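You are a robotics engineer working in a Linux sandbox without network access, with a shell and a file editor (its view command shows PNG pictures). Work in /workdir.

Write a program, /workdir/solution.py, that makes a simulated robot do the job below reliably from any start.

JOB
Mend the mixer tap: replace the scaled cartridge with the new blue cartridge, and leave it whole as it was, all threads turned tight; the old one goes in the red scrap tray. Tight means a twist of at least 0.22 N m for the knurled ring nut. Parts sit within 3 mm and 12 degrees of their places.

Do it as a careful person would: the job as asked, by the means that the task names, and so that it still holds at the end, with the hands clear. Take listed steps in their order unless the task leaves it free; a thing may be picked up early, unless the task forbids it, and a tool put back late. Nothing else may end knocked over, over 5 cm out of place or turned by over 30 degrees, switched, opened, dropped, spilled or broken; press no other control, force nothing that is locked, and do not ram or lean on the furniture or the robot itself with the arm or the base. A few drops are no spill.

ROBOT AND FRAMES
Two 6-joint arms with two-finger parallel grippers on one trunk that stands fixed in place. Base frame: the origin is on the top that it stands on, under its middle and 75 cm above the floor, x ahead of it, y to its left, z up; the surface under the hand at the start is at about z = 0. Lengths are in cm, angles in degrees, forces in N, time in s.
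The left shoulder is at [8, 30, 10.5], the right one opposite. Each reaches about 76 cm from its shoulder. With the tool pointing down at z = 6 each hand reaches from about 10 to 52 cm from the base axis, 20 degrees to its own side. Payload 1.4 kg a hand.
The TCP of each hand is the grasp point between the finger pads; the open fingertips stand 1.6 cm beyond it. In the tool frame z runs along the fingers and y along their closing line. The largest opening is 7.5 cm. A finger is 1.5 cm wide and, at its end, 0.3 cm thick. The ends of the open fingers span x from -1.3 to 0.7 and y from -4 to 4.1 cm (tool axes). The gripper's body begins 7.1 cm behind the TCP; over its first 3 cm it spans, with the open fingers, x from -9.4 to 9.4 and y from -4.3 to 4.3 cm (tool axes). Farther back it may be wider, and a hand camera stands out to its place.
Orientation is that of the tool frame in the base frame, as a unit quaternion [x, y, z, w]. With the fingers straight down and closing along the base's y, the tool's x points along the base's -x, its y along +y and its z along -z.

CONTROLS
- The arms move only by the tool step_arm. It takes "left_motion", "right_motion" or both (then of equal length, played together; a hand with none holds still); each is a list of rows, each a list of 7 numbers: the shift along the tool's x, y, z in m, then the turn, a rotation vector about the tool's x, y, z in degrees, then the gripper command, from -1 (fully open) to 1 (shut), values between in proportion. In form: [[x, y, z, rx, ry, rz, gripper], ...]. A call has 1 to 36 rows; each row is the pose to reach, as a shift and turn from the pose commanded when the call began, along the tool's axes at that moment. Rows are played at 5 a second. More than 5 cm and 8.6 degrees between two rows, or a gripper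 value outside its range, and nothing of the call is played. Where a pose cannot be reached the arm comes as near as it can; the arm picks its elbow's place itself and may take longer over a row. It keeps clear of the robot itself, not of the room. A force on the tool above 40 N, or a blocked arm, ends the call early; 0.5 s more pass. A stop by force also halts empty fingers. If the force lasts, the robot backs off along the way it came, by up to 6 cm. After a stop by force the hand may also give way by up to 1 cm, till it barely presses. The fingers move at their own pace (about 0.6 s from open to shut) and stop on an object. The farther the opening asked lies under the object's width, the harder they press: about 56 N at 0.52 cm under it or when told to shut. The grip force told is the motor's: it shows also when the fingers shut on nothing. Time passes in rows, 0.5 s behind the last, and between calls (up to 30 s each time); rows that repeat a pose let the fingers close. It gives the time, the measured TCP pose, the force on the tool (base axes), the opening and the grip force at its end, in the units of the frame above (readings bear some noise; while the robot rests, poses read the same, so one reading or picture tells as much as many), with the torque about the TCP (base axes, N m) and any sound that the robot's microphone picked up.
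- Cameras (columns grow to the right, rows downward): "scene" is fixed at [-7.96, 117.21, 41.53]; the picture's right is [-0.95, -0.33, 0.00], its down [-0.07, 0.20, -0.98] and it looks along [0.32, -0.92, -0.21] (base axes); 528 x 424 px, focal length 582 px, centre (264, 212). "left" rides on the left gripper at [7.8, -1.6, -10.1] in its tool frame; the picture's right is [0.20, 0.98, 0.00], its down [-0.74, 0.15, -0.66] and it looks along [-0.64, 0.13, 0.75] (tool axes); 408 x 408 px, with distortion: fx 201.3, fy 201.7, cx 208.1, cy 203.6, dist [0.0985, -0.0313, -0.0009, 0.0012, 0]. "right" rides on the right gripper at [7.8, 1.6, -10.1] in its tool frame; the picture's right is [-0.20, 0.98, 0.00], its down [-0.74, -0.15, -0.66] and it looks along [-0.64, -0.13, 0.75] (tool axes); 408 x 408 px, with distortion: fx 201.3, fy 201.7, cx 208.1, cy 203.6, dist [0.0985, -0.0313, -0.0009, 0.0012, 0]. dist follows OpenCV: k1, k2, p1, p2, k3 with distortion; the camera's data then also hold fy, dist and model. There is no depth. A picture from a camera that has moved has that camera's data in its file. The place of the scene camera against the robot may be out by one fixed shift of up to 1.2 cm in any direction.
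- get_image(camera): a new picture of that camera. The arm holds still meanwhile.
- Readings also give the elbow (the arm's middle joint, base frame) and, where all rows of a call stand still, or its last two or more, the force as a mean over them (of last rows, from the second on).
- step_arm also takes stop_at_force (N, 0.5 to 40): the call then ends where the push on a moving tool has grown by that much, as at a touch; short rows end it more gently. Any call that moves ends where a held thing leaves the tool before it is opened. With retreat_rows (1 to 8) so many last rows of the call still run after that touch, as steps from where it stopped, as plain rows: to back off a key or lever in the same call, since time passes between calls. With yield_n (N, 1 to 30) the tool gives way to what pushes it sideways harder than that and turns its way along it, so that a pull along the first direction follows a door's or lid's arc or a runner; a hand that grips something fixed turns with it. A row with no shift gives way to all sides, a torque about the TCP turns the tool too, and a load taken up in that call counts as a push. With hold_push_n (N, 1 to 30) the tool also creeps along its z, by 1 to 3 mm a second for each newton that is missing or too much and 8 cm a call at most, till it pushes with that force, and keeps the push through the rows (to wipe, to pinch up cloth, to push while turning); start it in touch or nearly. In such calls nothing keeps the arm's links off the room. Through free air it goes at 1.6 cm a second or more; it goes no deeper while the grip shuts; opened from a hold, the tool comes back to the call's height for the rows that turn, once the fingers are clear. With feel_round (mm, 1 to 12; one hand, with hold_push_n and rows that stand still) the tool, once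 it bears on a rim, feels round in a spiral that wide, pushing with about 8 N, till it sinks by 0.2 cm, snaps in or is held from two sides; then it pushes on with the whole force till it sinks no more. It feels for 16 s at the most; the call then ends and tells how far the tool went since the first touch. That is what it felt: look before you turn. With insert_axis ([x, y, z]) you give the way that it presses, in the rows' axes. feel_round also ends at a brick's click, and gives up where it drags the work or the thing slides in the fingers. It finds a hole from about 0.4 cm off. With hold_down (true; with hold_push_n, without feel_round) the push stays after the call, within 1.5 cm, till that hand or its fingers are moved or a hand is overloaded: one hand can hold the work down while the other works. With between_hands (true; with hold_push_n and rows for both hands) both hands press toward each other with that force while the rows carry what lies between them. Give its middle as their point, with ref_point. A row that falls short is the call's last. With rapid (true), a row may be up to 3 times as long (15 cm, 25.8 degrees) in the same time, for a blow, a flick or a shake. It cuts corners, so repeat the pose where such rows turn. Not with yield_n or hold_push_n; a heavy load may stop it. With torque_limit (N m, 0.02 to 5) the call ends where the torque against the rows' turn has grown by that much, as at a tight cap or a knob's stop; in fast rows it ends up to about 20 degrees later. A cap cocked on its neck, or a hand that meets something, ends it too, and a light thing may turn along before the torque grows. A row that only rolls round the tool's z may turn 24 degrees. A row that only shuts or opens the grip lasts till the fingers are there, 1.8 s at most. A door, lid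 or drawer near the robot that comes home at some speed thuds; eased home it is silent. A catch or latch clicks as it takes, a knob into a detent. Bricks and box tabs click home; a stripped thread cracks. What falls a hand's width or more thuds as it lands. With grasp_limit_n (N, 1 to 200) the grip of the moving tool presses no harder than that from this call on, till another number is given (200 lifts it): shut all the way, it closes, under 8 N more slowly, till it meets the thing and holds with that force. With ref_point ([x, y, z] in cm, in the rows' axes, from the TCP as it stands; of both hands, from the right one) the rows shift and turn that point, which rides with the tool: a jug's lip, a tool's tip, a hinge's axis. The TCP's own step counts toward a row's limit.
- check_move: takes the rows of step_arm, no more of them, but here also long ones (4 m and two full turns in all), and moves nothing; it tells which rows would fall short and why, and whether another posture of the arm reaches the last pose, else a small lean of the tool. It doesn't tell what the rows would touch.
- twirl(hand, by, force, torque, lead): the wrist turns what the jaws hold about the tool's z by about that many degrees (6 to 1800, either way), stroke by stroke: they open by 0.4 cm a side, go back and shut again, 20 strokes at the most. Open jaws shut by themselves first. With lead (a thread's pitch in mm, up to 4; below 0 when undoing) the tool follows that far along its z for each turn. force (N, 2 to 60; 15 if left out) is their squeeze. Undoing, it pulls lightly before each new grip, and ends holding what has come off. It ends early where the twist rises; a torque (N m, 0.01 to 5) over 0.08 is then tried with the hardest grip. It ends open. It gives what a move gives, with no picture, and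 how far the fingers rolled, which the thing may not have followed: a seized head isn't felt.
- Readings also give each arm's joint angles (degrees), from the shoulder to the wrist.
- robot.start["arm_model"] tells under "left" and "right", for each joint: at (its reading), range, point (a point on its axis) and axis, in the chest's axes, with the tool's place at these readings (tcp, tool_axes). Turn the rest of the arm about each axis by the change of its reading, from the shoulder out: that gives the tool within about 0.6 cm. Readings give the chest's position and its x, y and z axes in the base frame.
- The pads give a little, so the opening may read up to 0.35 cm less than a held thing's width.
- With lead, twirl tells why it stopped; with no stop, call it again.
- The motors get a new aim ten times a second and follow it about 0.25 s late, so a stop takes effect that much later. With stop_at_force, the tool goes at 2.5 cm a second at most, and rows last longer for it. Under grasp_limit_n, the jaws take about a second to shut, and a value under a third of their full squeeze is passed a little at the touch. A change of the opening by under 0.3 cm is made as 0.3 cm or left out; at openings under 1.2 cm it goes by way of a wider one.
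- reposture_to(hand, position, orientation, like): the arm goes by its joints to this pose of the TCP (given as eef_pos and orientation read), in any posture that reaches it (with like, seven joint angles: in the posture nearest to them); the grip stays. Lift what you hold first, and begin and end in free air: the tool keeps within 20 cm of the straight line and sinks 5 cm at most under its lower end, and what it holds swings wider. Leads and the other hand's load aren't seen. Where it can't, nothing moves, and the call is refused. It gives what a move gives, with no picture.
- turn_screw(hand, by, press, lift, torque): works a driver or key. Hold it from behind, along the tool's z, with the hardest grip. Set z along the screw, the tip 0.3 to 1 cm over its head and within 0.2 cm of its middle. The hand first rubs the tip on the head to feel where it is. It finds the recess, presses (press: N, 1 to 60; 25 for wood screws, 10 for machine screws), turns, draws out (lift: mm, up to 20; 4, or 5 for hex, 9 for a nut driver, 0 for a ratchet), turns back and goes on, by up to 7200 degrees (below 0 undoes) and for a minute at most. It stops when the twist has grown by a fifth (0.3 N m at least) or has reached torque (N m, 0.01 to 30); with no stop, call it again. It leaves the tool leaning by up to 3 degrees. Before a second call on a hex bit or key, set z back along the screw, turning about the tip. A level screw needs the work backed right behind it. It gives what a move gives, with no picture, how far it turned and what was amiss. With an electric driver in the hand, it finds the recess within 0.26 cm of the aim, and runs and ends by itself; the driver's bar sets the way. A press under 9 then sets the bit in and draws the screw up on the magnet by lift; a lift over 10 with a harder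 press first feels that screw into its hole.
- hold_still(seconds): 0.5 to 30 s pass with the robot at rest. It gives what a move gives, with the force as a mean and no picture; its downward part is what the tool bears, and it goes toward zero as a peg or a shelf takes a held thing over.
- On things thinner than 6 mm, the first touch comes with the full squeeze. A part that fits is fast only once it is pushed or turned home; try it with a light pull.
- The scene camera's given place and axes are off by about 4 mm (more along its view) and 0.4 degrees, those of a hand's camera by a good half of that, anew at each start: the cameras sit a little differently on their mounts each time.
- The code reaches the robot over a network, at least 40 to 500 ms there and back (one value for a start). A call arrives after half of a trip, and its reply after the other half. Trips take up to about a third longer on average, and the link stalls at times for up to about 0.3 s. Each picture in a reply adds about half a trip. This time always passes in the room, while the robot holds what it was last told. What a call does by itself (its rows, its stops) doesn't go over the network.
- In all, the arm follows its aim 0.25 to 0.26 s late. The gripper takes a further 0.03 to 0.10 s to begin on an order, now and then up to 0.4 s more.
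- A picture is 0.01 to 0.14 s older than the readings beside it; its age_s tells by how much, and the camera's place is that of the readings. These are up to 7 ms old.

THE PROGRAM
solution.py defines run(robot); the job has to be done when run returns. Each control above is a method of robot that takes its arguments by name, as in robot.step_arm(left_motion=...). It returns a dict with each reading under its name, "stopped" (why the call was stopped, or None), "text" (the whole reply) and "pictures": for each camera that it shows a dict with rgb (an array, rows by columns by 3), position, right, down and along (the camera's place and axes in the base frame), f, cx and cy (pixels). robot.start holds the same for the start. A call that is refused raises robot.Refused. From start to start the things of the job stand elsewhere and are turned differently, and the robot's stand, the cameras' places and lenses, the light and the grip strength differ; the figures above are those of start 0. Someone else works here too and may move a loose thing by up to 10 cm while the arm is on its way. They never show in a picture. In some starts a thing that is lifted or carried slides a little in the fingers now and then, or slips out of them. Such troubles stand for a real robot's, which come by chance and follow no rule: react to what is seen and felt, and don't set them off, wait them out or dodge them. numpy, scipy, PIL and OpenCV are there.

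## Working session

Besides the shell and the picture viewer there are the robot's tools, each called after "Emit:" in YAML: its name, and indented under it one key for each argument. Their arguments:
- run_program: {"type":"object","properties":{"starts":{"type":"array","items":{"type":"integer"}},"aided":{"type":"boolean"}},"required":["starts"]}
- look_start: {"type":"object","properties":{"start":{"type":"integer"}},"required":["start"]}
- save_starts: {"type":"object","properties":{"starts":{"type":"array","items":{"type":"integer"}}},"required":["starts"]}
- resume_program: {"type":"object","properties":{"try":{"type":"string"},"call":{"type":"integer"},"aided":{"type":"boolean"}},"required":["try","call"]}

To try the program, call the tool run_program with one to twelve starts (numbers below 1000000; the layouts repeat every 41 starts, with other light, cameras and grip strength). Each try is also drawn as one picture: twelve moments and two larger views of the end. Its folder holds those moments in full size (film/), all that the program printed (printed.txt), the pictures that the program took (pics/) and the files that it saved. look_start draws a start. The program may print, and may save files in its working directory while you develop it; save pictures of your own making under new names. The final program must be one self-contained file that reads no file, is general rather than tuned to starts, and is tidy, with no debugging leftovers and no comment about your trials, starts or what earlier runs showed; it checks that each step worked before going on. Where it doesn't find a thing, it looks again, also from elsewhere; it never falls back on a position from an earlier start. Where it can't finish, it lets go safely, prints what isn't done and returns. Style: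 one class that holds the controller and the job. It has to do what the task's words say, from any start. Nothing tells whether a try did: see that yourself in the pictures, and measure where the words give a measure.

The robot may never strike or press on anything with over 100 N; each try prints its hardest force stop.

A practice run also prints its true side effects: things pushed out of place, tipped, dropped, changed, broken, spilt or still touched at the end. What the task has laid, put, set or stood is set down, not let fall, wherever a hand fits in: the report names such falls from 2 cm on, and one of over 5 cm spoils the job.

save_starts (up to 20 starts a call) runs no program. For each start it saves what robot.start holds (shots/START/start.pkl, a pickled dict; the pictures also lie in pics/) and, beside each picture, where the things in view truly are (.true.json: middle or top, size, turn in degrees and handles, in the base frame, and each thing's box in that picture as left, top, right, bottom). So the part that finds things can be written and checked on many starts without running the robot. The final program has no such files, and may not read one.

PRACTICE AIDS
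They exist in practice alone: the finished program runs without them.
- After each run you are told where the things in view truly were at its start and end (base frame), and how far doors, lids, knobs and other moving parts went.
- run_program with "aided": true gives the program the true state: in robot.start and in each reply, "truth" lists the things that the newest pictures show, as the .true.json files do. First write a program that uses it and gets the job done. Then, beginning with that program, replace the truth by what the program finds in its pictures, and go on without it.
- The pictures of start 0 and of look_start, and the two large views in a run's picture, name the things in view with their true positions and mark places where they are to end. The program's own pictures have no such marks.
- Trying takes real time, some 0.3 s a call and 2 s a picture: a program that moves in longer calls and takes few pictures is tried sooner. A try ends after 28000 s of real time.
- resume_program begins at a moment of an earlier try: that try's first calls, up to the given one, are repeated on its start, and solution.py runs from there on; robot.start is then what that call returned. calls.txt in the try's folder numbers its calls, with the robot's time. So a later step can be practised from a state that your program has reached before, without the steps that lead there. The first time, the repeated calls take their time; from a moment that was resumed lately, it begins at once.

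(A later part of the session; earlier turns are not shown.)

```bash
            self.check_held(pic)
            tap = self.tap_in(pic)
            error = step_of(inv(raised(tap, height, yaw)) @ pic.tool @ self.held)
            note('aim', error)  #DBG
            if norm(error[:2]) < 0.08 + 0.02 * count and abs(error[5]) < 2:
                break
        return raised(tap, spec.seat, yaw)

    def put_on(self, name):
        """Lowers the held part onto the tap till it rests. Gives its seat and how far above that it is."""
        spec, tap = PARTS[name], self.arm.places['plate']
        yaw = 0.0 if spec.keyed else yaw_of(inv(tap) @ self.best_turn(raised(tap, spec.seat), spec.guided))
        self.travel(raised(tap, spec.entry + 1.5, yaw) @ inv(self.held))
        pic = self.picture()
        self.check_held(pic)
        self.tap_in(pic)
        for _ in range(4):
            seat = self.aim(yaw, spec.entry + 0.6)
            gap = self.sink(seat, spec.entry - spec.seat + 0.15, 0.3)
            note('landed', name, gap)  #DBG
            pic = self.picture()
            self.check_held(pic)
            self.tap_in(pic)
            note('  sits', step_of(inv(raised(self.arm.places['plate'], spec.seat, yaw)) @ pic.tool @ self.held))  #DBG
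            if gap < min(spec.entry - spec.seat - 0.4, 1.2 if not spec.keyed else 9):
                return seat, gap
        raise RuntimeError(f'the {name} does not go on')

    def seat_gap(self, name):
        """How far a part on the tap stands above its seat, by a picture from above."""
        pic = self.picture()
        tap = self.tap_in(pic)
        below = [each for each in self.on_tap() if each[0] != name]
        fit = match(pic, {name: 0.0}, raised(tap, self.fitted[name]), (0.06, 0.06, 0.5, 1.5, 1.5, 5), frame(UP), below, 8)
        offset = step_of(inv(raised(tap, PARTS[name].seat)) @ fit.pose)
        note('seat gap', name, offset, fit.support)  #DBG
        show(pic, {name: 0.0}, fit, below)  #DBG
        return offset[2]

    def screw_on(self, seat, gap):
        low, high = self.strokes()
        tap = self.arm.places['plate']
        start = yaw_of((inv(tap) @ self.tool())[:3, :3] @ DOWN)
        start = low + 84 + wrap(start - low - 84)
        self.fitted['nut'] = PARTS['nut'].seat + gap
        height = (inv(tap) @ self.tool())[2, 3] - PARTS['nut'].hold
        self.turn_about_tap(start, high, height - 0.1)
        self.fitted['nut'] = self.height_over(tap)
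        height = (inv(tap) @ self.tool())[2, 3] - PARTS['nut'].hold
        for count in range(14):
            rise = -PITCH * (high - low) / 360
            stopped = self.turn_about_tap(high, low, height - 0.12, rise, swing=6.0, torque_limit=0.15, grasp_limit_n=10)
            note('stroke', count, stopped, self.height_over(tap))  #DBG
            if stopped:
                break
            self.fitted['nut'] = height = max(self.fitted['nut'] + rise, PARTS['nut'].seat)
            self.open(PARTS['nut'].width + 1.8)
            self.turn_about_tap(low, high, height + 0.1)
            self.seat_gap('nut')
            self.settle(self.pose_of('nut') @ grip_on('nut', high), 0.12)
            self.take_hold('nut', 10)
        self.close('nut', 45)
        now = yaw_of((inv(tap) @ self.tool())[:3, :3] @ DOWN)
        for k in range(1, 16):
            self.turn_about_tap(now - k + 1, now - k, height)
            note('  tighten', k, yaw_of((inv(tap) @ self.tool())[:3, :3] @ DOWN) - now, self.read('torque'))  #DBG
            if self.read('torque')[2] > 0.45:
                break
        self.glide(self.tool())

    def refit(self, name):
        self.pick_up(name)
        seat, gap = self.put_on(name)
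        if name == 'nut':
            self.screw_on(seat, gap)
        else:
            gap = self.sink(seat, -9, 0.4 if name == 'collar' else 1.4)
            note('pressed', name, gap)  #DBG
            self.unload(seat)
        self.fitted[name] = PARTS[name].seat
        self.let_go(PARTS[name].entry + 2.5 - PARTS[name].seat)
        self.seat_gap(name)

    def look_round(self):
        self.arm = self.arms['right']
        self.find_flat('tray')
        self.rest()
        self.arm = self.arms['left']
        self.calibrate()
        board = self.find_flat('board')[1].pose
        self.find_part('new cartridge', board[:3, 3])

    def steps(self):
        return ([(self.look_round,)] + [(self.remove, name) for name in ('lever', 'collar', 'dome', 'nut')] + [(self.scrap,)]
                + [(self.refit, name) for name in ('new cartridge', 'nut', 'dome', 'collar', 'lever')] + [(self.rest,)])

    def work(self):
        for index, (step, *names) in enumerate(self.steps()):
            if checkpoint(self, index, step, names): continue  #DBG
            step(*names)


def run(robot):
    TapRepair(robot).work()
P
python3 - <<'P'
s=open('/workdir/src/geo.py').read()
s=s.replace("""    'plate': dict(slabs""","""    'hub': dict(rings=[(1.59, 2.38, 0)]),
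    'plate': dict(slabs""")
s=s.replace("def match(pic,","""def edge_score(pic, name, pose, others=()):
    \"\"\"By how many of a part's edge points the picture speaks for this pose rather than against it.\"\"\"
    points, tangents = seen_edges(pic, {name: 0.0}, pose, others)
    if len(points) < 12:
        return 0.0
    gaps, clarity = nearest_edges(pic, *pixels_and_normals(pic, pose, points, tangents), 1.5)
    return float((clarity * np.exp(-0.5 * gaps ** 2) - 0.4).sum())


def match(pic,""")
open('/workdir/src/geo.py','w').write(s)
P
cat > dev/wrap.py <<'P'


# ---- development wrapper ----
import pickle, base64, zlib, traceback, time as _time, os
np.set_printoptions(suppress=True, precision=2, linewidth=220)
_LOG = open('log.txt', 'w')
_S = SimpleNamespace(calls=CALLS0, truth=None, n=0, job=None)
def note(*a):
    _LOG.write(' '.join(f'{x:.2f}' if isinstance(x, (float, np.floating)) else str(x) for x in a) + '\n'); _LOG.flush()
def trace(job, rows):
    r = job.reading; a = job.arm
    extra = [l for l in r['text'].split('\n') if l.strip() and not l.startswith(('left_', 'right_', 'chest', 'time', 'left joints', 'right joints', 'truth'))]
    want = job.pose_at(a.command - a.bias); got = job.tool()
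    note(f'    #{_S.calls} t{r["time"]} n{rows} {a.hand[0]}', want[:3, 3], 'err', got[:3, 3] - want[:3, 3], np.round(step_of(got @ inv(want))[3:], 1), 'F', r[a.hand + '_contact_force'], 'T', r[a.hand + '_torque'], 'w', r[a.hand + '_grip_width'], r[a.hand + '_gripper_force'], r['stopped'] or '', extra or '')
def show(pic, stack, fit, others=()):
    _S.n += 1
    p = {k: v for k, v in vars(pic).items() if k != 'edges'}; p['rgb'] = np.uint8(p['rgb'])
    pickle.dump(dict(pic=p, stack=dict(stack), fit=vars(fit), others=list(others), truth=_S.truth, call=_S.calls, holding=_S.job and _S.job.holding), open(f'fit{_S.n:03d}_{list(stack)[-1][:3]}.pkl', 'wb'))
    note(f'      [fit{_S.n:03d}]')
class _Robot:
    def __init__(s, r): s._r = r; s.start = r.start; s.Refused = r.Refused; s._last = None
    def __getattr__(s, k):
        def f(**kw):
            out = getattr(s._r, k)(**kw); _S.calls += 1
            t = out.get('truth')
            if t and k == 'get_image':
                t = t['things'] if isinstance(t, dict) else t
                _S.truth = t
                cur = {x['name']: (tuple(x['centre']), x['yaw'], x['tilt']) for x in t if 'centre' in x}
                s._last = s._last or {}
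                ch = {n: v for n, v in cur.items() if s._last.get(n) != v}; s._last.update(cur)
                if ch: note('      truth', '; '.join(f'{n.split()[-2][:5]}.{n.split()[-1][:4]} {list(v[0])} y{v[1]:.0f} t{v[2]}' for n, v in ch.items()))
            return out
        return f
def checkpoint(job, index, step, names):
    if index < FIRST: return True
    if index > LAST: return True
    note('=====', index, step.__name__, names, 'call', _S.calls, 'cpu', _time.process_time())
    st = {k: v for k, v in vars(job).items() if k not in ('robot', 'reading')}
    keep = {h: a.pictures for h, a in job.arms.items()}
    for a in job.arms.values(): a.pictures = []
    pickle.dump((st, _S.calls, {k: v for k, v in job.reading.items() if k not in ('pictures', 'truth')}), open(f'state{index:02d}.pkl', 'wb'))
    for h, a in job.arms.items(): a.pictures = keep[h]
def run(robot):
    r = _Robot(robot)
    try:
        if STATE:
            job = TapRepair.__new__(TapRepair); st, _, reading = pickle.loads(zlib.decompress(base64.b64decode(STATE)))
            vars(job).update(st); job.robot = r; job.reading = reading
        else:
            job = TapRepair(r)
        _S.job = job
        EXTRA(job) if EXTRA else job.work()
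    except Exception:
        note(traceback.format_exc()); print(traceback.format_exc()[-700:])
    note('END call', _S.calls, 'cpu', _time.process_time())
P
cat > dev/build.py <<'P'
"""build.py final | build.py dev [last] | build.py resume RUN INDEX [last] [extra.py]"""
import sys,pickle,base64,zlib,re
src=open('/workdir/src/geo.py').read()+open('/workdir/src/job.py').read()
if sys.argv[1]=='final':
    out=''.join(l for l in src.splitlines(True) if '#DBG' not in l)
else:
    state=None;first=0;calls=0;rest=sys.argv[2:]
    if sys.argv[1]=='resume':
        first=int(rest[1]); raw=open(f'/workdir/runs/{rest[0]}/state{first:02d}.pkl','rb').read(); calls=pickle.loads(raw)[1]
        state=base64.b64encode(zlib.compress(raw)).decode(); rest=rest[2:]; print('resume at call',calls)
    last=int(rest[0]) if rest else 99
    out=src+f'\nSTATE={state!r}\nFIRST={first}\nLAST={last}\nCALLS0={calls}\nEXTRA=None\n'+open('/workdir/dev/wrap.py').read()
    if len(rest)>1: out+=open(rest[1]).read()
open('/workdir/solution.py','w').write(out)
compile(out,'solution.py','exec')
P
python3 dev/build.py dev 1; python3 - <<'P'
import pickle
d=pickle.load(open('/workdir/shots/0/start.pkl','rb')); print([k for k in d]); print(d['pictures']['left'].keys(), d['pictures']['left']['position'], d['pictures']['left']['right'])
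P
```

```text
['stopped', 'text', 'time', 'left_eef_pos', 'left_orientation', 'left_contact_force', 'left_torque', 'left_grip_width', 'left_gripper_force', 'left_joint angles', 'left_elbow', 'right_eef_pos', 'right_orientation', 'right_contact_force', 'right_torque', 'right_grip_width', 'right_gripper_force', 'right_joint angles', 'right_elbow', 'chest position', 'chest axes', 'pictures', 'arm_model']
dict_keys(['position', 'right', 'down', 'along', 'f', 'cx', 'cy', 'fy', 'dist', 'model', 'age_s', 'rgb']) [32.11 27.95 21.46] [-0.2089  0.9779 -0.0114]
```

```bash
cd /workdir && ls && wc -l src/*.py dev/*.py && cat src/geo.py
```

```text
dev
pics
runs
shots
solution.py
src
start0
   363 src/geo.py
   764 src/job.py
    45 dev/ba1.py
    39 dev/ba2.py
    70 dev/ba3.py
    31 dev/ba4.py
    68 dev/ba5.py
    15 dev/build.py
    32 dev/e1.py
     9 dev/e2.py
    15 dev/e3.py
    31 dev/e4.py
    42 dev/ex0.py
    42 dev/fing.py
   149 dev/geo_old.py
    41 dev/kin.py
    30 dev/lib0.py
    81 dev/lib1.py
    22 dev/mont.py
    16 dev/shapes0.py
    40 dev/t1.py
    20 dev/tab.py
    18 dev/tints.py
    11 dev/tri.py
    68 dev/vis.py
    56 dev/wrap.py
    18 dev/zoom.py
  2136 total
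"""Replaces the cartridge of a mixer tap.

Lengths are in cm and angles in degrees. Poses are 4 x 4 frames. A part's frame has its origin in the
middle of its underside and z up along its axis; the spout, the lever's handle and the key lie toward -y.
"""
from types import SimpleNamespace

import cv2
import numpy as np
from scipy.optimize import least_squares
from scipy.spatial.transform import Rotation


def square(half, height):
    corners = [(-half, -half, height), (half, -half, height), (half, half, height), (-half, half, height)]
    return list(zip(corners, corners[1:] + corners[:1]))


# Edges that show in a picture: rings (radius, height, rounding), walls (radius, low, high), lines and slabs.
# Solids that hide what lies behind them: tubes (inner, outer, low, high) and boxes (x, y and z ranges).
CARTRIDGE = dict(
    rings=[(1.24, 0.05, 0), (1.25, 3.07, 0), (0.84, 5.38, 0.15)],
    walls=[(1.26, 0.4, 3.1), (0.84, 3.1, 5.3)],
    lines=square(0.42, 6.82) + square(0.42, 5.4) + [(a, (*a[:2], 6.82)) for a, _ in square(0.42, 5.4)],
    tubes=[(0, 1.25, 0, 3.07), (0, 0.82, 0, 5.38)],
    boxes=[(-0.42, 0.42, -0.42, 0.42, 5, 6.82), (-0.24, 0.24, -1.6, 0, 2.4, 2.95)])
KEY = [((-0.25, -1.6, 2.4), (0.25, -1.6, 2.4)), ((-0.25, -1.25, 2.95), (0.25, -1.25, 2.95))] + [
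    edge for x in (-0.25, 0.25) for edge in (((x, -1.6, 2.4), (x, -1.6, 2.95)), ((x, -1.25, 2.95), (x, -1.6, 2.95)))]
SHAPES = {
    'tap': dict(
        slabs=[(-8.5, 8.5, -10, 7, 0.15, 1.1)],
        rings=[(2.71, 1.63, 0), (2.25, 8.55, 0), (1.59, 9.7, 0), (1.26, 9.72, 0), (1.65, 8.55, 0)],
        walls=[(1.65, 8.5, 9.7)],
        tubes=[(0, 2.2, 0, 8.5), (1.3, 1.6, 8.4, 9.7)], boxes=[(-1.2, 1.2, -10.7, -2.3, 3, 7.2)]),
    'old cartridge': CARTRIDGE,
    'new cartridge': dict(CARTRIDGE, lines=CARTRIDGE['lines'] + KEY),
    'nut': dict(
        rings=[(2.0, 0.1, 0), (2.0, 1.3, 0), (0.97, 1.4, 0)], walls=[(2.0, 0, 1.35)],
        tubes=[(1.65, 1.97, 0, 1.3), (0.97, 1.97, 1.0, 1.33)]),
    'dome': dict(
        rings=[(2.31, 1.65, 0), (2.31, 2.12, 0.6), (0.93, 2.28, 0)], walls=[(2.29, 0.2, 1.6)],
        tubes=[(2.0, 2.27, 0, 1.6), (0.97, 2.0, 1.5, 2.0), (0.97, 1.7, 1.9, 2.2), (2.0, 2.42, -0.1, 0.25)]),
    'collar': dict(
        rings=[(1.34, 0.08, 0), (1.35, 0.89, 0), (0.93, 0.87, 0), (0.95, 0.02, 0)], walls=[(1.34, 0, 0.9)],
        tubes=[(0.95, 1.32, 0, 0.87)]),
    'lever': dict(
        rings=[(1.91, 0.14, 0), (1.59, 2.38, 0)], walls=[(1.9, 0, 1.6)],
        lines=[((x, -1.9, 2.17), (x, -7.1, 2.17)) for x in (-1.0, 1.0)] + [((-0.7, -7.52, 2.14), (0.7, -7.52, 2.14))],
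        tubes=[(0, 1.88, 0, 1.6), (0, 1.59, 0, 2.38)], boxes=[(-1, 1, -7.5, 0, 1.7, 2.14)]),
    'hub': dict(rings=[(1.59, 2.38, 0)]),
    'plate': dict(slabs=[(-8.5, 8.5, -8.5, 8.5, 0.15, 1.1)]),
    'board': dict(slabs=[(-11, 11, -12, 12, 0.1, 1.1)]),
    'tray': dict(lines=square(7.5, 2.2)),
    'fingers': dict(lines=[
        ((x0, side * (3.75 + y0), z0), (x1, side * (3.75 + y1), z1)) for side in (-1, 1)
        for x0, y0, z0, x1, y1, z1 in ((0.47, 0.03, 1.56, -0.77, -0.03, 1.34), (-0.77, -0.03, 1.34, -5.36, 0.26, -3.6),
                                       (0.56, 0.32, 1.26, 0.54, 0.77, -1.2), (0.54, 0.77, -1.2, 0.53, 1.79, -3.59))]),
}

# Flat things by their size and by their tint: ranges of log(red / blue) and log(red / green).
SLABS = {'plate': ((17, 17), (-0.7, -0.18), (-0.45, -0.12)),
         'board': ((22, 24), (0.28, 0.75), (0.06, 0.35)),
         'tray': ((15, 15), (0.6, 3.0), (0.55, 3.0))}

DOWN = np.diag([-1.0, 1.0, -1.0])
UP = np.array([0.0, 0.0, 1.0])


def turn(vector):
    """Rotation matrix of a rotation vector."""
    return cv2.Rodrigues(np.radians(np.asarray(vector, float)))[0]


def frame(place=(0, 0, 0), axes=np.eye(3)):
    result = np.eye(4)
    result[:3, :3], result[:3, 3] = axes, place
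    return result


def upright(place, yaw=0.0):
    return frame(place, turn(UP * yaw))


def raised(pose, height, yaw=0.0):
    """The pose moved along and turned about its own z."""
    return pose @ upright(UP * height, yaw)


def nudge(step):
    """Frame of a shift and a rotation vector."""
    return frame(step[:3], turn(step[3:]))


def step_of(move):
    return np.r_[move[:3, 3], Rotation.from_matrix(move[:3, :3]).as_rotvec(degrees=True)]


def inv(pose):
    return frame(-pose[:3, :3].T @ pose[:3, 3], pose[:3, :3].T)


def carry(pose, points):
    return np.asarray(points, float) @ pose[:3, :3].T + pose[:3, 3]


def yaw_of(pose):
    return np.degrees(np.arctan2(pose[1, 0] - pose[0, 1], pose[0, 0] + pose[1, 1]))


def tilt_of(pose):
    return np.degrees(np.arccos(np.clip(pose[2, 2], -1, 1)))


def bearing_of(vector):
    return np.degrees(np.arctan2(vector[1], vector[0]))


def wrap(angle):
    return (angle + 180.0) % 360.0 - 180.0


def norm(vector):
    return float(np.linalg.norm(vector))


def forward(model, joints):
    """The tool's pose at these joint angles, and its Jacobian."""
    axes, shift, lines = np.eye(3), np.zeros(3), []
    for axis, point, angle in zip(model.axis, model.point, joints - model.at):
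        at = axes @ point + shift
        lines.append((axes @ axis, at))
        axes = axes @ turn(axis * angle)
        shift = at - axes @ point
    pose = frame(shift, axes) @ model.tool
    spins, points = np.moveaxis(np.array(lines), 1, 0)
    return pose, np.vstack([np.cross(spins, pose[:3, 3] - points).T, spins.T])


def solve(model, pose):
    """Joint angles that give this pose of the tool, or None."""
    joints = model.at.copy()
    bearing = bearing_of(pose[:3, 3] - model.point[0])
    joints[0] += bearing * model.axis[0, 2]
    joints[5] += wrap(yaw_of(pose[:3, :3] @ DOWN) - bearing) * model.axis[5, 2]
    for _ in range(25):
        now, jacobian = forward(model, joints)
        error = np.r_[pose[:3, 3] - now[:3, 3], cv2.Rodrigues(pose[:3, :3] @ now[:3, :3].T)[0].ravel()]
        if np.abs(error).max() < 3e-4:
            return joints
        change = np.degrees(np.linalg.solve(jacobian.T @ jacobian + 1e-6 * np.eye(6), jacobian.T @ error))
        joints += change * min(1.0, 25 / np.abs(change).max())
    return None


def project(pic, points):
    """Pixels of points that are given in the base frame."""
    local = carry(inv(pic.pose), points)
    depth = np.maximum(local[..., 2], 0.5)
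    x, y = local[..., 0] / depth, local[..., 1] / depth
    spread = np.minimum(x * x + y * y, 2.2)
    k1, k2, p1, p2, k3 = pic.dist
    gain = 1 + spread * (k1 + spread * (k2 + spread * k3))
    return np.stack([x * gain + 2 * p1 * x * y + p2 * (spread + 2 * x * x),
                     y * gain + 2 * p2 * x * y + p1 * (spread + 2 * y * y)], -1) * pic.focal + pic.centre


def sample(image, pixels):
    grid = np.float32(pixels if pixels.ndim == 3 else pixels[:, None])
    values = cv2.remap(image, grid, None, cv2.INTER_LINEAR, borderMode=cv2.BORDER_REPLICATE)
    return values if pixels.ndim == 3 else values[:, 0]


def tint(pic, points):
    """Log of red over blue and of red over green at these points; the gripper's body gives the grey."""
    grey = pic.rgb[-63:-8, 130:290].mean((0, 1))
    colour = np.log((sample(cv2.GaussianBlur(pic.rgb, (0, 0), 1.0), project(pic, points)) + 2) / (grey + 2))
    return colour[..., 0] - colour[..., 2], colour[..., 0] - colour[..., 1]


def outline(shape, eye):
    """Points on a shape's edges as they are seen from eye, and the tangents there."""
    found = []
    bearing, distance = np.arctan2(eye[1], eye[0]), np.hypot(eye[0], eye[1])
    for radius, height, rounding in shape.get('rings', ()):
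        theta = np.linspace(0, 2 * np.pi, int(16 + 18 * radius), endpoint=False)
        radial = np.c_[np.cos(theta), np.sin(theta), 0 * theta]
        points, keep = radial * (radius - rounding) + UP * (height - rounding), theta >= 0
        if rounding:
            across, above = ((eye - points) * radial).sum(1), eye[2] - points[:, 2]
            slope = np.arctan2(above, across) - np.arccos(rounding / np.hypot(above, across))
            points = points + rounding * (radial * np.cos(slope)[:, None] + UP * np.sin(slope)[:, None])
            keep = slope > 0
        found.append((points[keep], np.cross(UP, radial)[keep]))
    for radius, low, high in shape.get('walls', ()):
        heights = np.arange(low + 0.15, high - 0.1, 0.2)[:, None]
        for side in (-1, 1) if distance > radius else ():
            theta = bearing + side * np.arccos(radius / distance)
            found.append((radius * np.array([np.cos(theta), np.sin(theta), 0]) + UP * heights, UP + 0 * heights))
    lines = list(shape.get('lines', ()))
    for x0, x1, y0, y1, low, high in shape.get('slabs', ()):
        corners = np.array([[x0, y0], [x1, y0], [x1, y1], [x0, y1]])
        for a, b in zip(corners, np.roll(corners, -1, 0)):
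            height = low if (eye[:2] - a) @ [b[1] - a[1], a[0] - b[0]] > 0 else high
            lines.append(((*a, height), (*b, height)))
    for a, b in np.array(lines, float):
        length = norm(b - a)
        share = np.linspace(0, 1, int(min(length / 0.2, 8 + 2 * length)) + 3)[1:-1, None]
        found.append((a + share * (b - a), (b - a) / length + 0 * share))
    return [np.concatenate(column) for column in zip(*found)]


def inside(shape, points, margin):
    """Which points lie in the shape's solids, grown by margin."""
    x, y, z = np.moveaxis(points, -1, 0)
    radius, hit = np.hypot(x, y), np.zeros(x.shape, bool)
    for inner, outer, low, high in shape.get('tubes', ()):
        hit |= ((radius > inner - margin) | (inner == 0)) & (radius < outer + margin) & (z > low - margin) & (z < high + margin)
    for x0, x1, y0, y1, low, high in shape.get('boxes', ()):
        hit |= (x > x0 - margin) & (x < x1 + margin) & (y > y0 - margin) & (y < y1 + margin) & (z > low - margin) & (z < high + margin)
    return hit


def in_gripper(points, opening, margin):
    """Which points, given in the tool's frame, lie in a finger or in the gripper's body, grown by margin."""
    x, y, z = np.moveaxis(points, -1, 0)
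    back, out = 1.56 - z, np.abs(y) - opening / 2
    finger = ((back > -margin) & (out > -margin) & (out < 0.3 + margin + 0.2 * back + 0.25 * np.maximum(back - 2.7, 0))
              & (x < 0.55 + margin) & (x > -0.6 - margin - 0.95 * np.minimum(back, 6)))
    return finger & (back < 9) | (z < -5.5) & (x < 1.2) & (x > -9.4) & (np.abs(y) < 8)


def visible(pic, points, own=(), others=()):
    """Which points are in the picture and hidden neither by the gripper nor by a (name, pose) pair."""
    toward = pic.pose[:3, 3] - points
    distance = np.linalg.norm(toward, axis=1)[:, None]
    toward = toward / distance
    pixels = project(pic, points)
    clear = (pixels > 4).all(1) & (pixels < np.array(pic.rgb.shape[1::-1]) - 5).all(1)
    near = pic.pose[:3, 3] - np.minimum(np.arange(6, 17, 0.25), distance)[..., None] * toward[:, None]
    clear &= ~in_gripper(carry(inv(pic.tool), near), pic.opening, 0.12).any(1)
    if own or others:
        rays = points[:, None] + np.r_[np.arange(0.1, 3, 0.1), np.arange(3, 22, 0.35)][:, None] * toward[:, None]
        for group, margin in ((own, -0.03), (others, 0.15)):
            for name, pose in group:
                clear &= ~inside(SHAPES[name], carry(inv(pose), rays), margin).any(1)
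    return clear


def seen_edges(pic, stack, pose, others=()):
    """Visible edge points and their tangents, in the pose's frame, of shapes stacked as {name: height}."""
    own = [(name, raised(pose, height)) for name, height in stack.items()]
    found = []
    for (name, at), height in zip(own, stack.values()):
        points, tangents = outline(SHAPES[name], carry(inv(at), pic.pose[:3, 3]))
        keep = visible(pic, carry(at, points), own, others) | (name == 'fingers')
        found.append((points[keep] + UP * height, tangents[keep]))
    return [np.concatenate(column) for column in zip(*found)]


def pixels_and_normals(pic, pose, points, tangents):
    pixels = project(pic, carry(pose, points))
    along = project(pic, carry(pose, points + 0.01 * tangents)) - pixels
    return pixels, along @ [[0, 1], [-1, 0]] / (np.linalg.norm(along, axis=1)[:, None] + 1e-9)


def nearest_edges(pic, pixels, normals, reach):
    """How far along each normal the likeliest edge lies, and how clear it is, from 0 to 1."""
    offsets = np.arange(-2 * np.ceil(reach) - 4, 2 * np.ceil(reach) + 5) / 2
    across, along = pixels[:, None] + offsets[:, None] * normals[:, None], (normals @ [[0, 1], [-1, 0]])[:, None]
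    colour = sum(sample(pic.rgb, across + k * along) for k in (-1.2, 0, 1.2)) / 3
    slope = np.linalg.norm(colour[:, 3:] - colour[:, :-3], axis=2)
    before, peak, after = slope[:, :-2], slope[:, 1:-1], slope[:, 2:]
    offsets = (offsets[4:-1] + offsets[1:-4]) / 2
    strength = peak / (3 * np.sqrt((colour[:, 4:-1] + colour[:, 1:-4]).mean(2) / 2 + 8))
    clarity = np.where((peak >= before) & (peak > after), strength ** 2 / (strength ** 2 + 0.25), 0)
    best = np.arange(len(pixels)), (clarity * np.sqrt(strength) * np.exp(-0.5 * (offsets / (0.6 * reach)) ** 2)).argmax(1)
    refined = offsets + np.clip(0.25 * (before - after) / np.minimum(before - 2 * peak + after, -1e-4), -0.5, 0.5)
    return refined[best], clarity[best]


def edge_maps(rgb):
    """How clear an edge each pixel has across each of eight directions."""
    tone = cv2.GaussianBlur(np.sqrt(rgb + 8), (0, 0), 0.8)
    dx, dy = cv2.Sobel(tone, -1, 1, 0) / 8, cv2.Sobel(tone, -1, 0, 1) / 8
    xx, xy, yy = (dx * dx).sum(2), (dx * dy).sum(2), (dy * dy).sum(2)
    maps = []
    for theta in np.arange(8) * np.pi / 8:
        power = np.float32(xx * np.cos(theta) ** 2 + xy * np.sin(2 * theta) + yy * np.sin(theta) ** 2)
        clarity = power ** 2 / (xx + yy + 0.12) ** 2
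        maps.append(clarity - 0.7 * cv2.blur(clarity, (9, 9)))
    return np.array(maps)


def best_shift(pic, pixels, normals, reach):
    """The shift of an outline, up to reach pixels, that lays it best on the picture's edges, and its score."""
    steps = np.arange(-reach, reach + 1)
    kinds = np.round(np.arctan2(normals[:, 1], normals[:, 0]) * 8 / np.pi).astype(int) % 8
    columns, rows = (np.clip(np.round(pixels[:, k, None]).astype(int) + steps, 0, pic.rgb.shape[1 - k] - 1) for k in (0, 1))
    scores = pic.edges[kinds[:, None, None], rows[:, :, None], columns[:, None, :]].mean(0)
    scores *= 1 - 0.1 * (steps[:, None] ** 2 + steps ** 2) / (reach + 1) ** 2
    row, column = np.unravel_index(scores.argmax(), scores.shape)
    return np.array([steps[column], steps[row]]), float(scores.max())


def edge_score(pic, name, pose, others=()):
    """By how many of a part's edge points the picture speaks for this pose rather than against it."""
    points, tangents = seen_edges(pic, {name: 0.0}, pose, others)
    if len(points) < 12:
        return 0.0
    gaps, clarity = nearest_edges(pic, *pixels_and_normals(pic, pose, points, tangents), 1.5)
    return float((clarity * np.exp(-0.5 * gaps ** 2) - 0.4).sum())


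def match(pic, stack, guess, spread, centre=np.eye(4), others=(), search=0, reaches=(3, 2, 1.5, 1.5)):
    """Fits the pose of a stack of shapes to a picture, starting from a guess with the given spread.

    The spread holds for shifts along and turns about the axes of centre, a frame within the stack.
    Gives the pose, the share of its edges that the picture bears out, and the fit's information matrix.
    """
    prior = np.diag(np.asarray(spread, float) ** -2)
    state, pose = np.zeros(6), guess
    for stage, reach in enumerate((1.5,) * bool(search) + tuple(reaches)):
        points, tangents = seen_edges(pic, stack, pose, others)
        if len(points) < 12:
            return SimpleNamespace(pose=guess, support=0.0, count=0, information=prior)
        pixels, normals = pixels_and_normals(pic, pose, points, tangents)
        if search and not stage:
            gaps, clarity = normals @ best_shift(pic, pixels, normals, search)[0], np.ones(len(points))
        else:
            gaps, clarity = nearest_edges(pic, pixels, normals, reach)
        moved = [project(pic, carry(pose @ centre @ nudge(step) @ inv(centre), points)) for step in 0.01 * np.eye(6)]
        slopes = np.array([((there - pixels) * normals).sum(1) for there in moved]).T / 0.01
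        noise, change = max(0.3, reach / 5), np.zeros(6)
        for softness in (8, 4, 2, 1.5, 1.5, 1.5):
            weights = clarity / (1 + ((gaps - slopes @ change) / (noise * softness)) ** 2) ** 2 / (6 * noise ** 2)
            if search and not stage:
                weights = clarity
            information = slopes.T * weights @ slopes + prior
            change = np.linalg.solve(information, slopes.T * weights @ gaps - prior @ state)
        state += change
        pose = guess @ centre @ nudge(state) @ inv(centre)
    borne_out = (np.abs(gaps - slopes @ change) < 0.75) & (clarity > 0.3)
    return SimpleNamespace(pose=pose, support=float(borne_out.mean()), count=len(points), information=information)


def find_slab(pic, name, others=()):
    """Looks for a flat thing by its tint and size. Gives its middle as a pose, and a score up to 1."""
    size, warm_range, red_range = SLABS[name]
    cell = 0.75
    grid = np.stack(np.meshgrid(np.arange(0, 60, cell), np.arange(-55, 72, cell), [1.1], indexing='ij'), -1)[:, :, 0]
    warm, red = tint(pic, grid)
    like = (warm > warm_range[0]) & (warm < warm_range[1]) & (red > red_range[0]) & (red < red_range[1])
    known = visible(pic, grid.reshape(-1, 3), others=others).reshape(like.shape)
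    votes = np.float32(np.where(like, 1, -1) * known)
    offsets = np.stack(np.meshgrid(*[np.arange(-26, 27) * cell] * 2, indexing='ij'), -1)
    best = (-1.0, None)
    for yaw in range(-180, 0, 3):
        beyond = (np.abs(offsets @ turn(UP * yaw)[:2, :2]) - np.array(size) / 2).max(-1)
        inner, band = beyond < 0, (beyond >= 0) & (beyond < 2)
        scores = cv2.filter2D(votes, -1, np.float32(inner / inner.sum() - band / band.sum()), borderType=cv2.BORDER_CONSTANT) / 2
        if scores.max() > best[0]:
            best = float(scores.max()), upright(grid.reshape(-1, 3)[scores.argmax()] * [1, 1, 0], yaw)
    return best[1], best[0]
```

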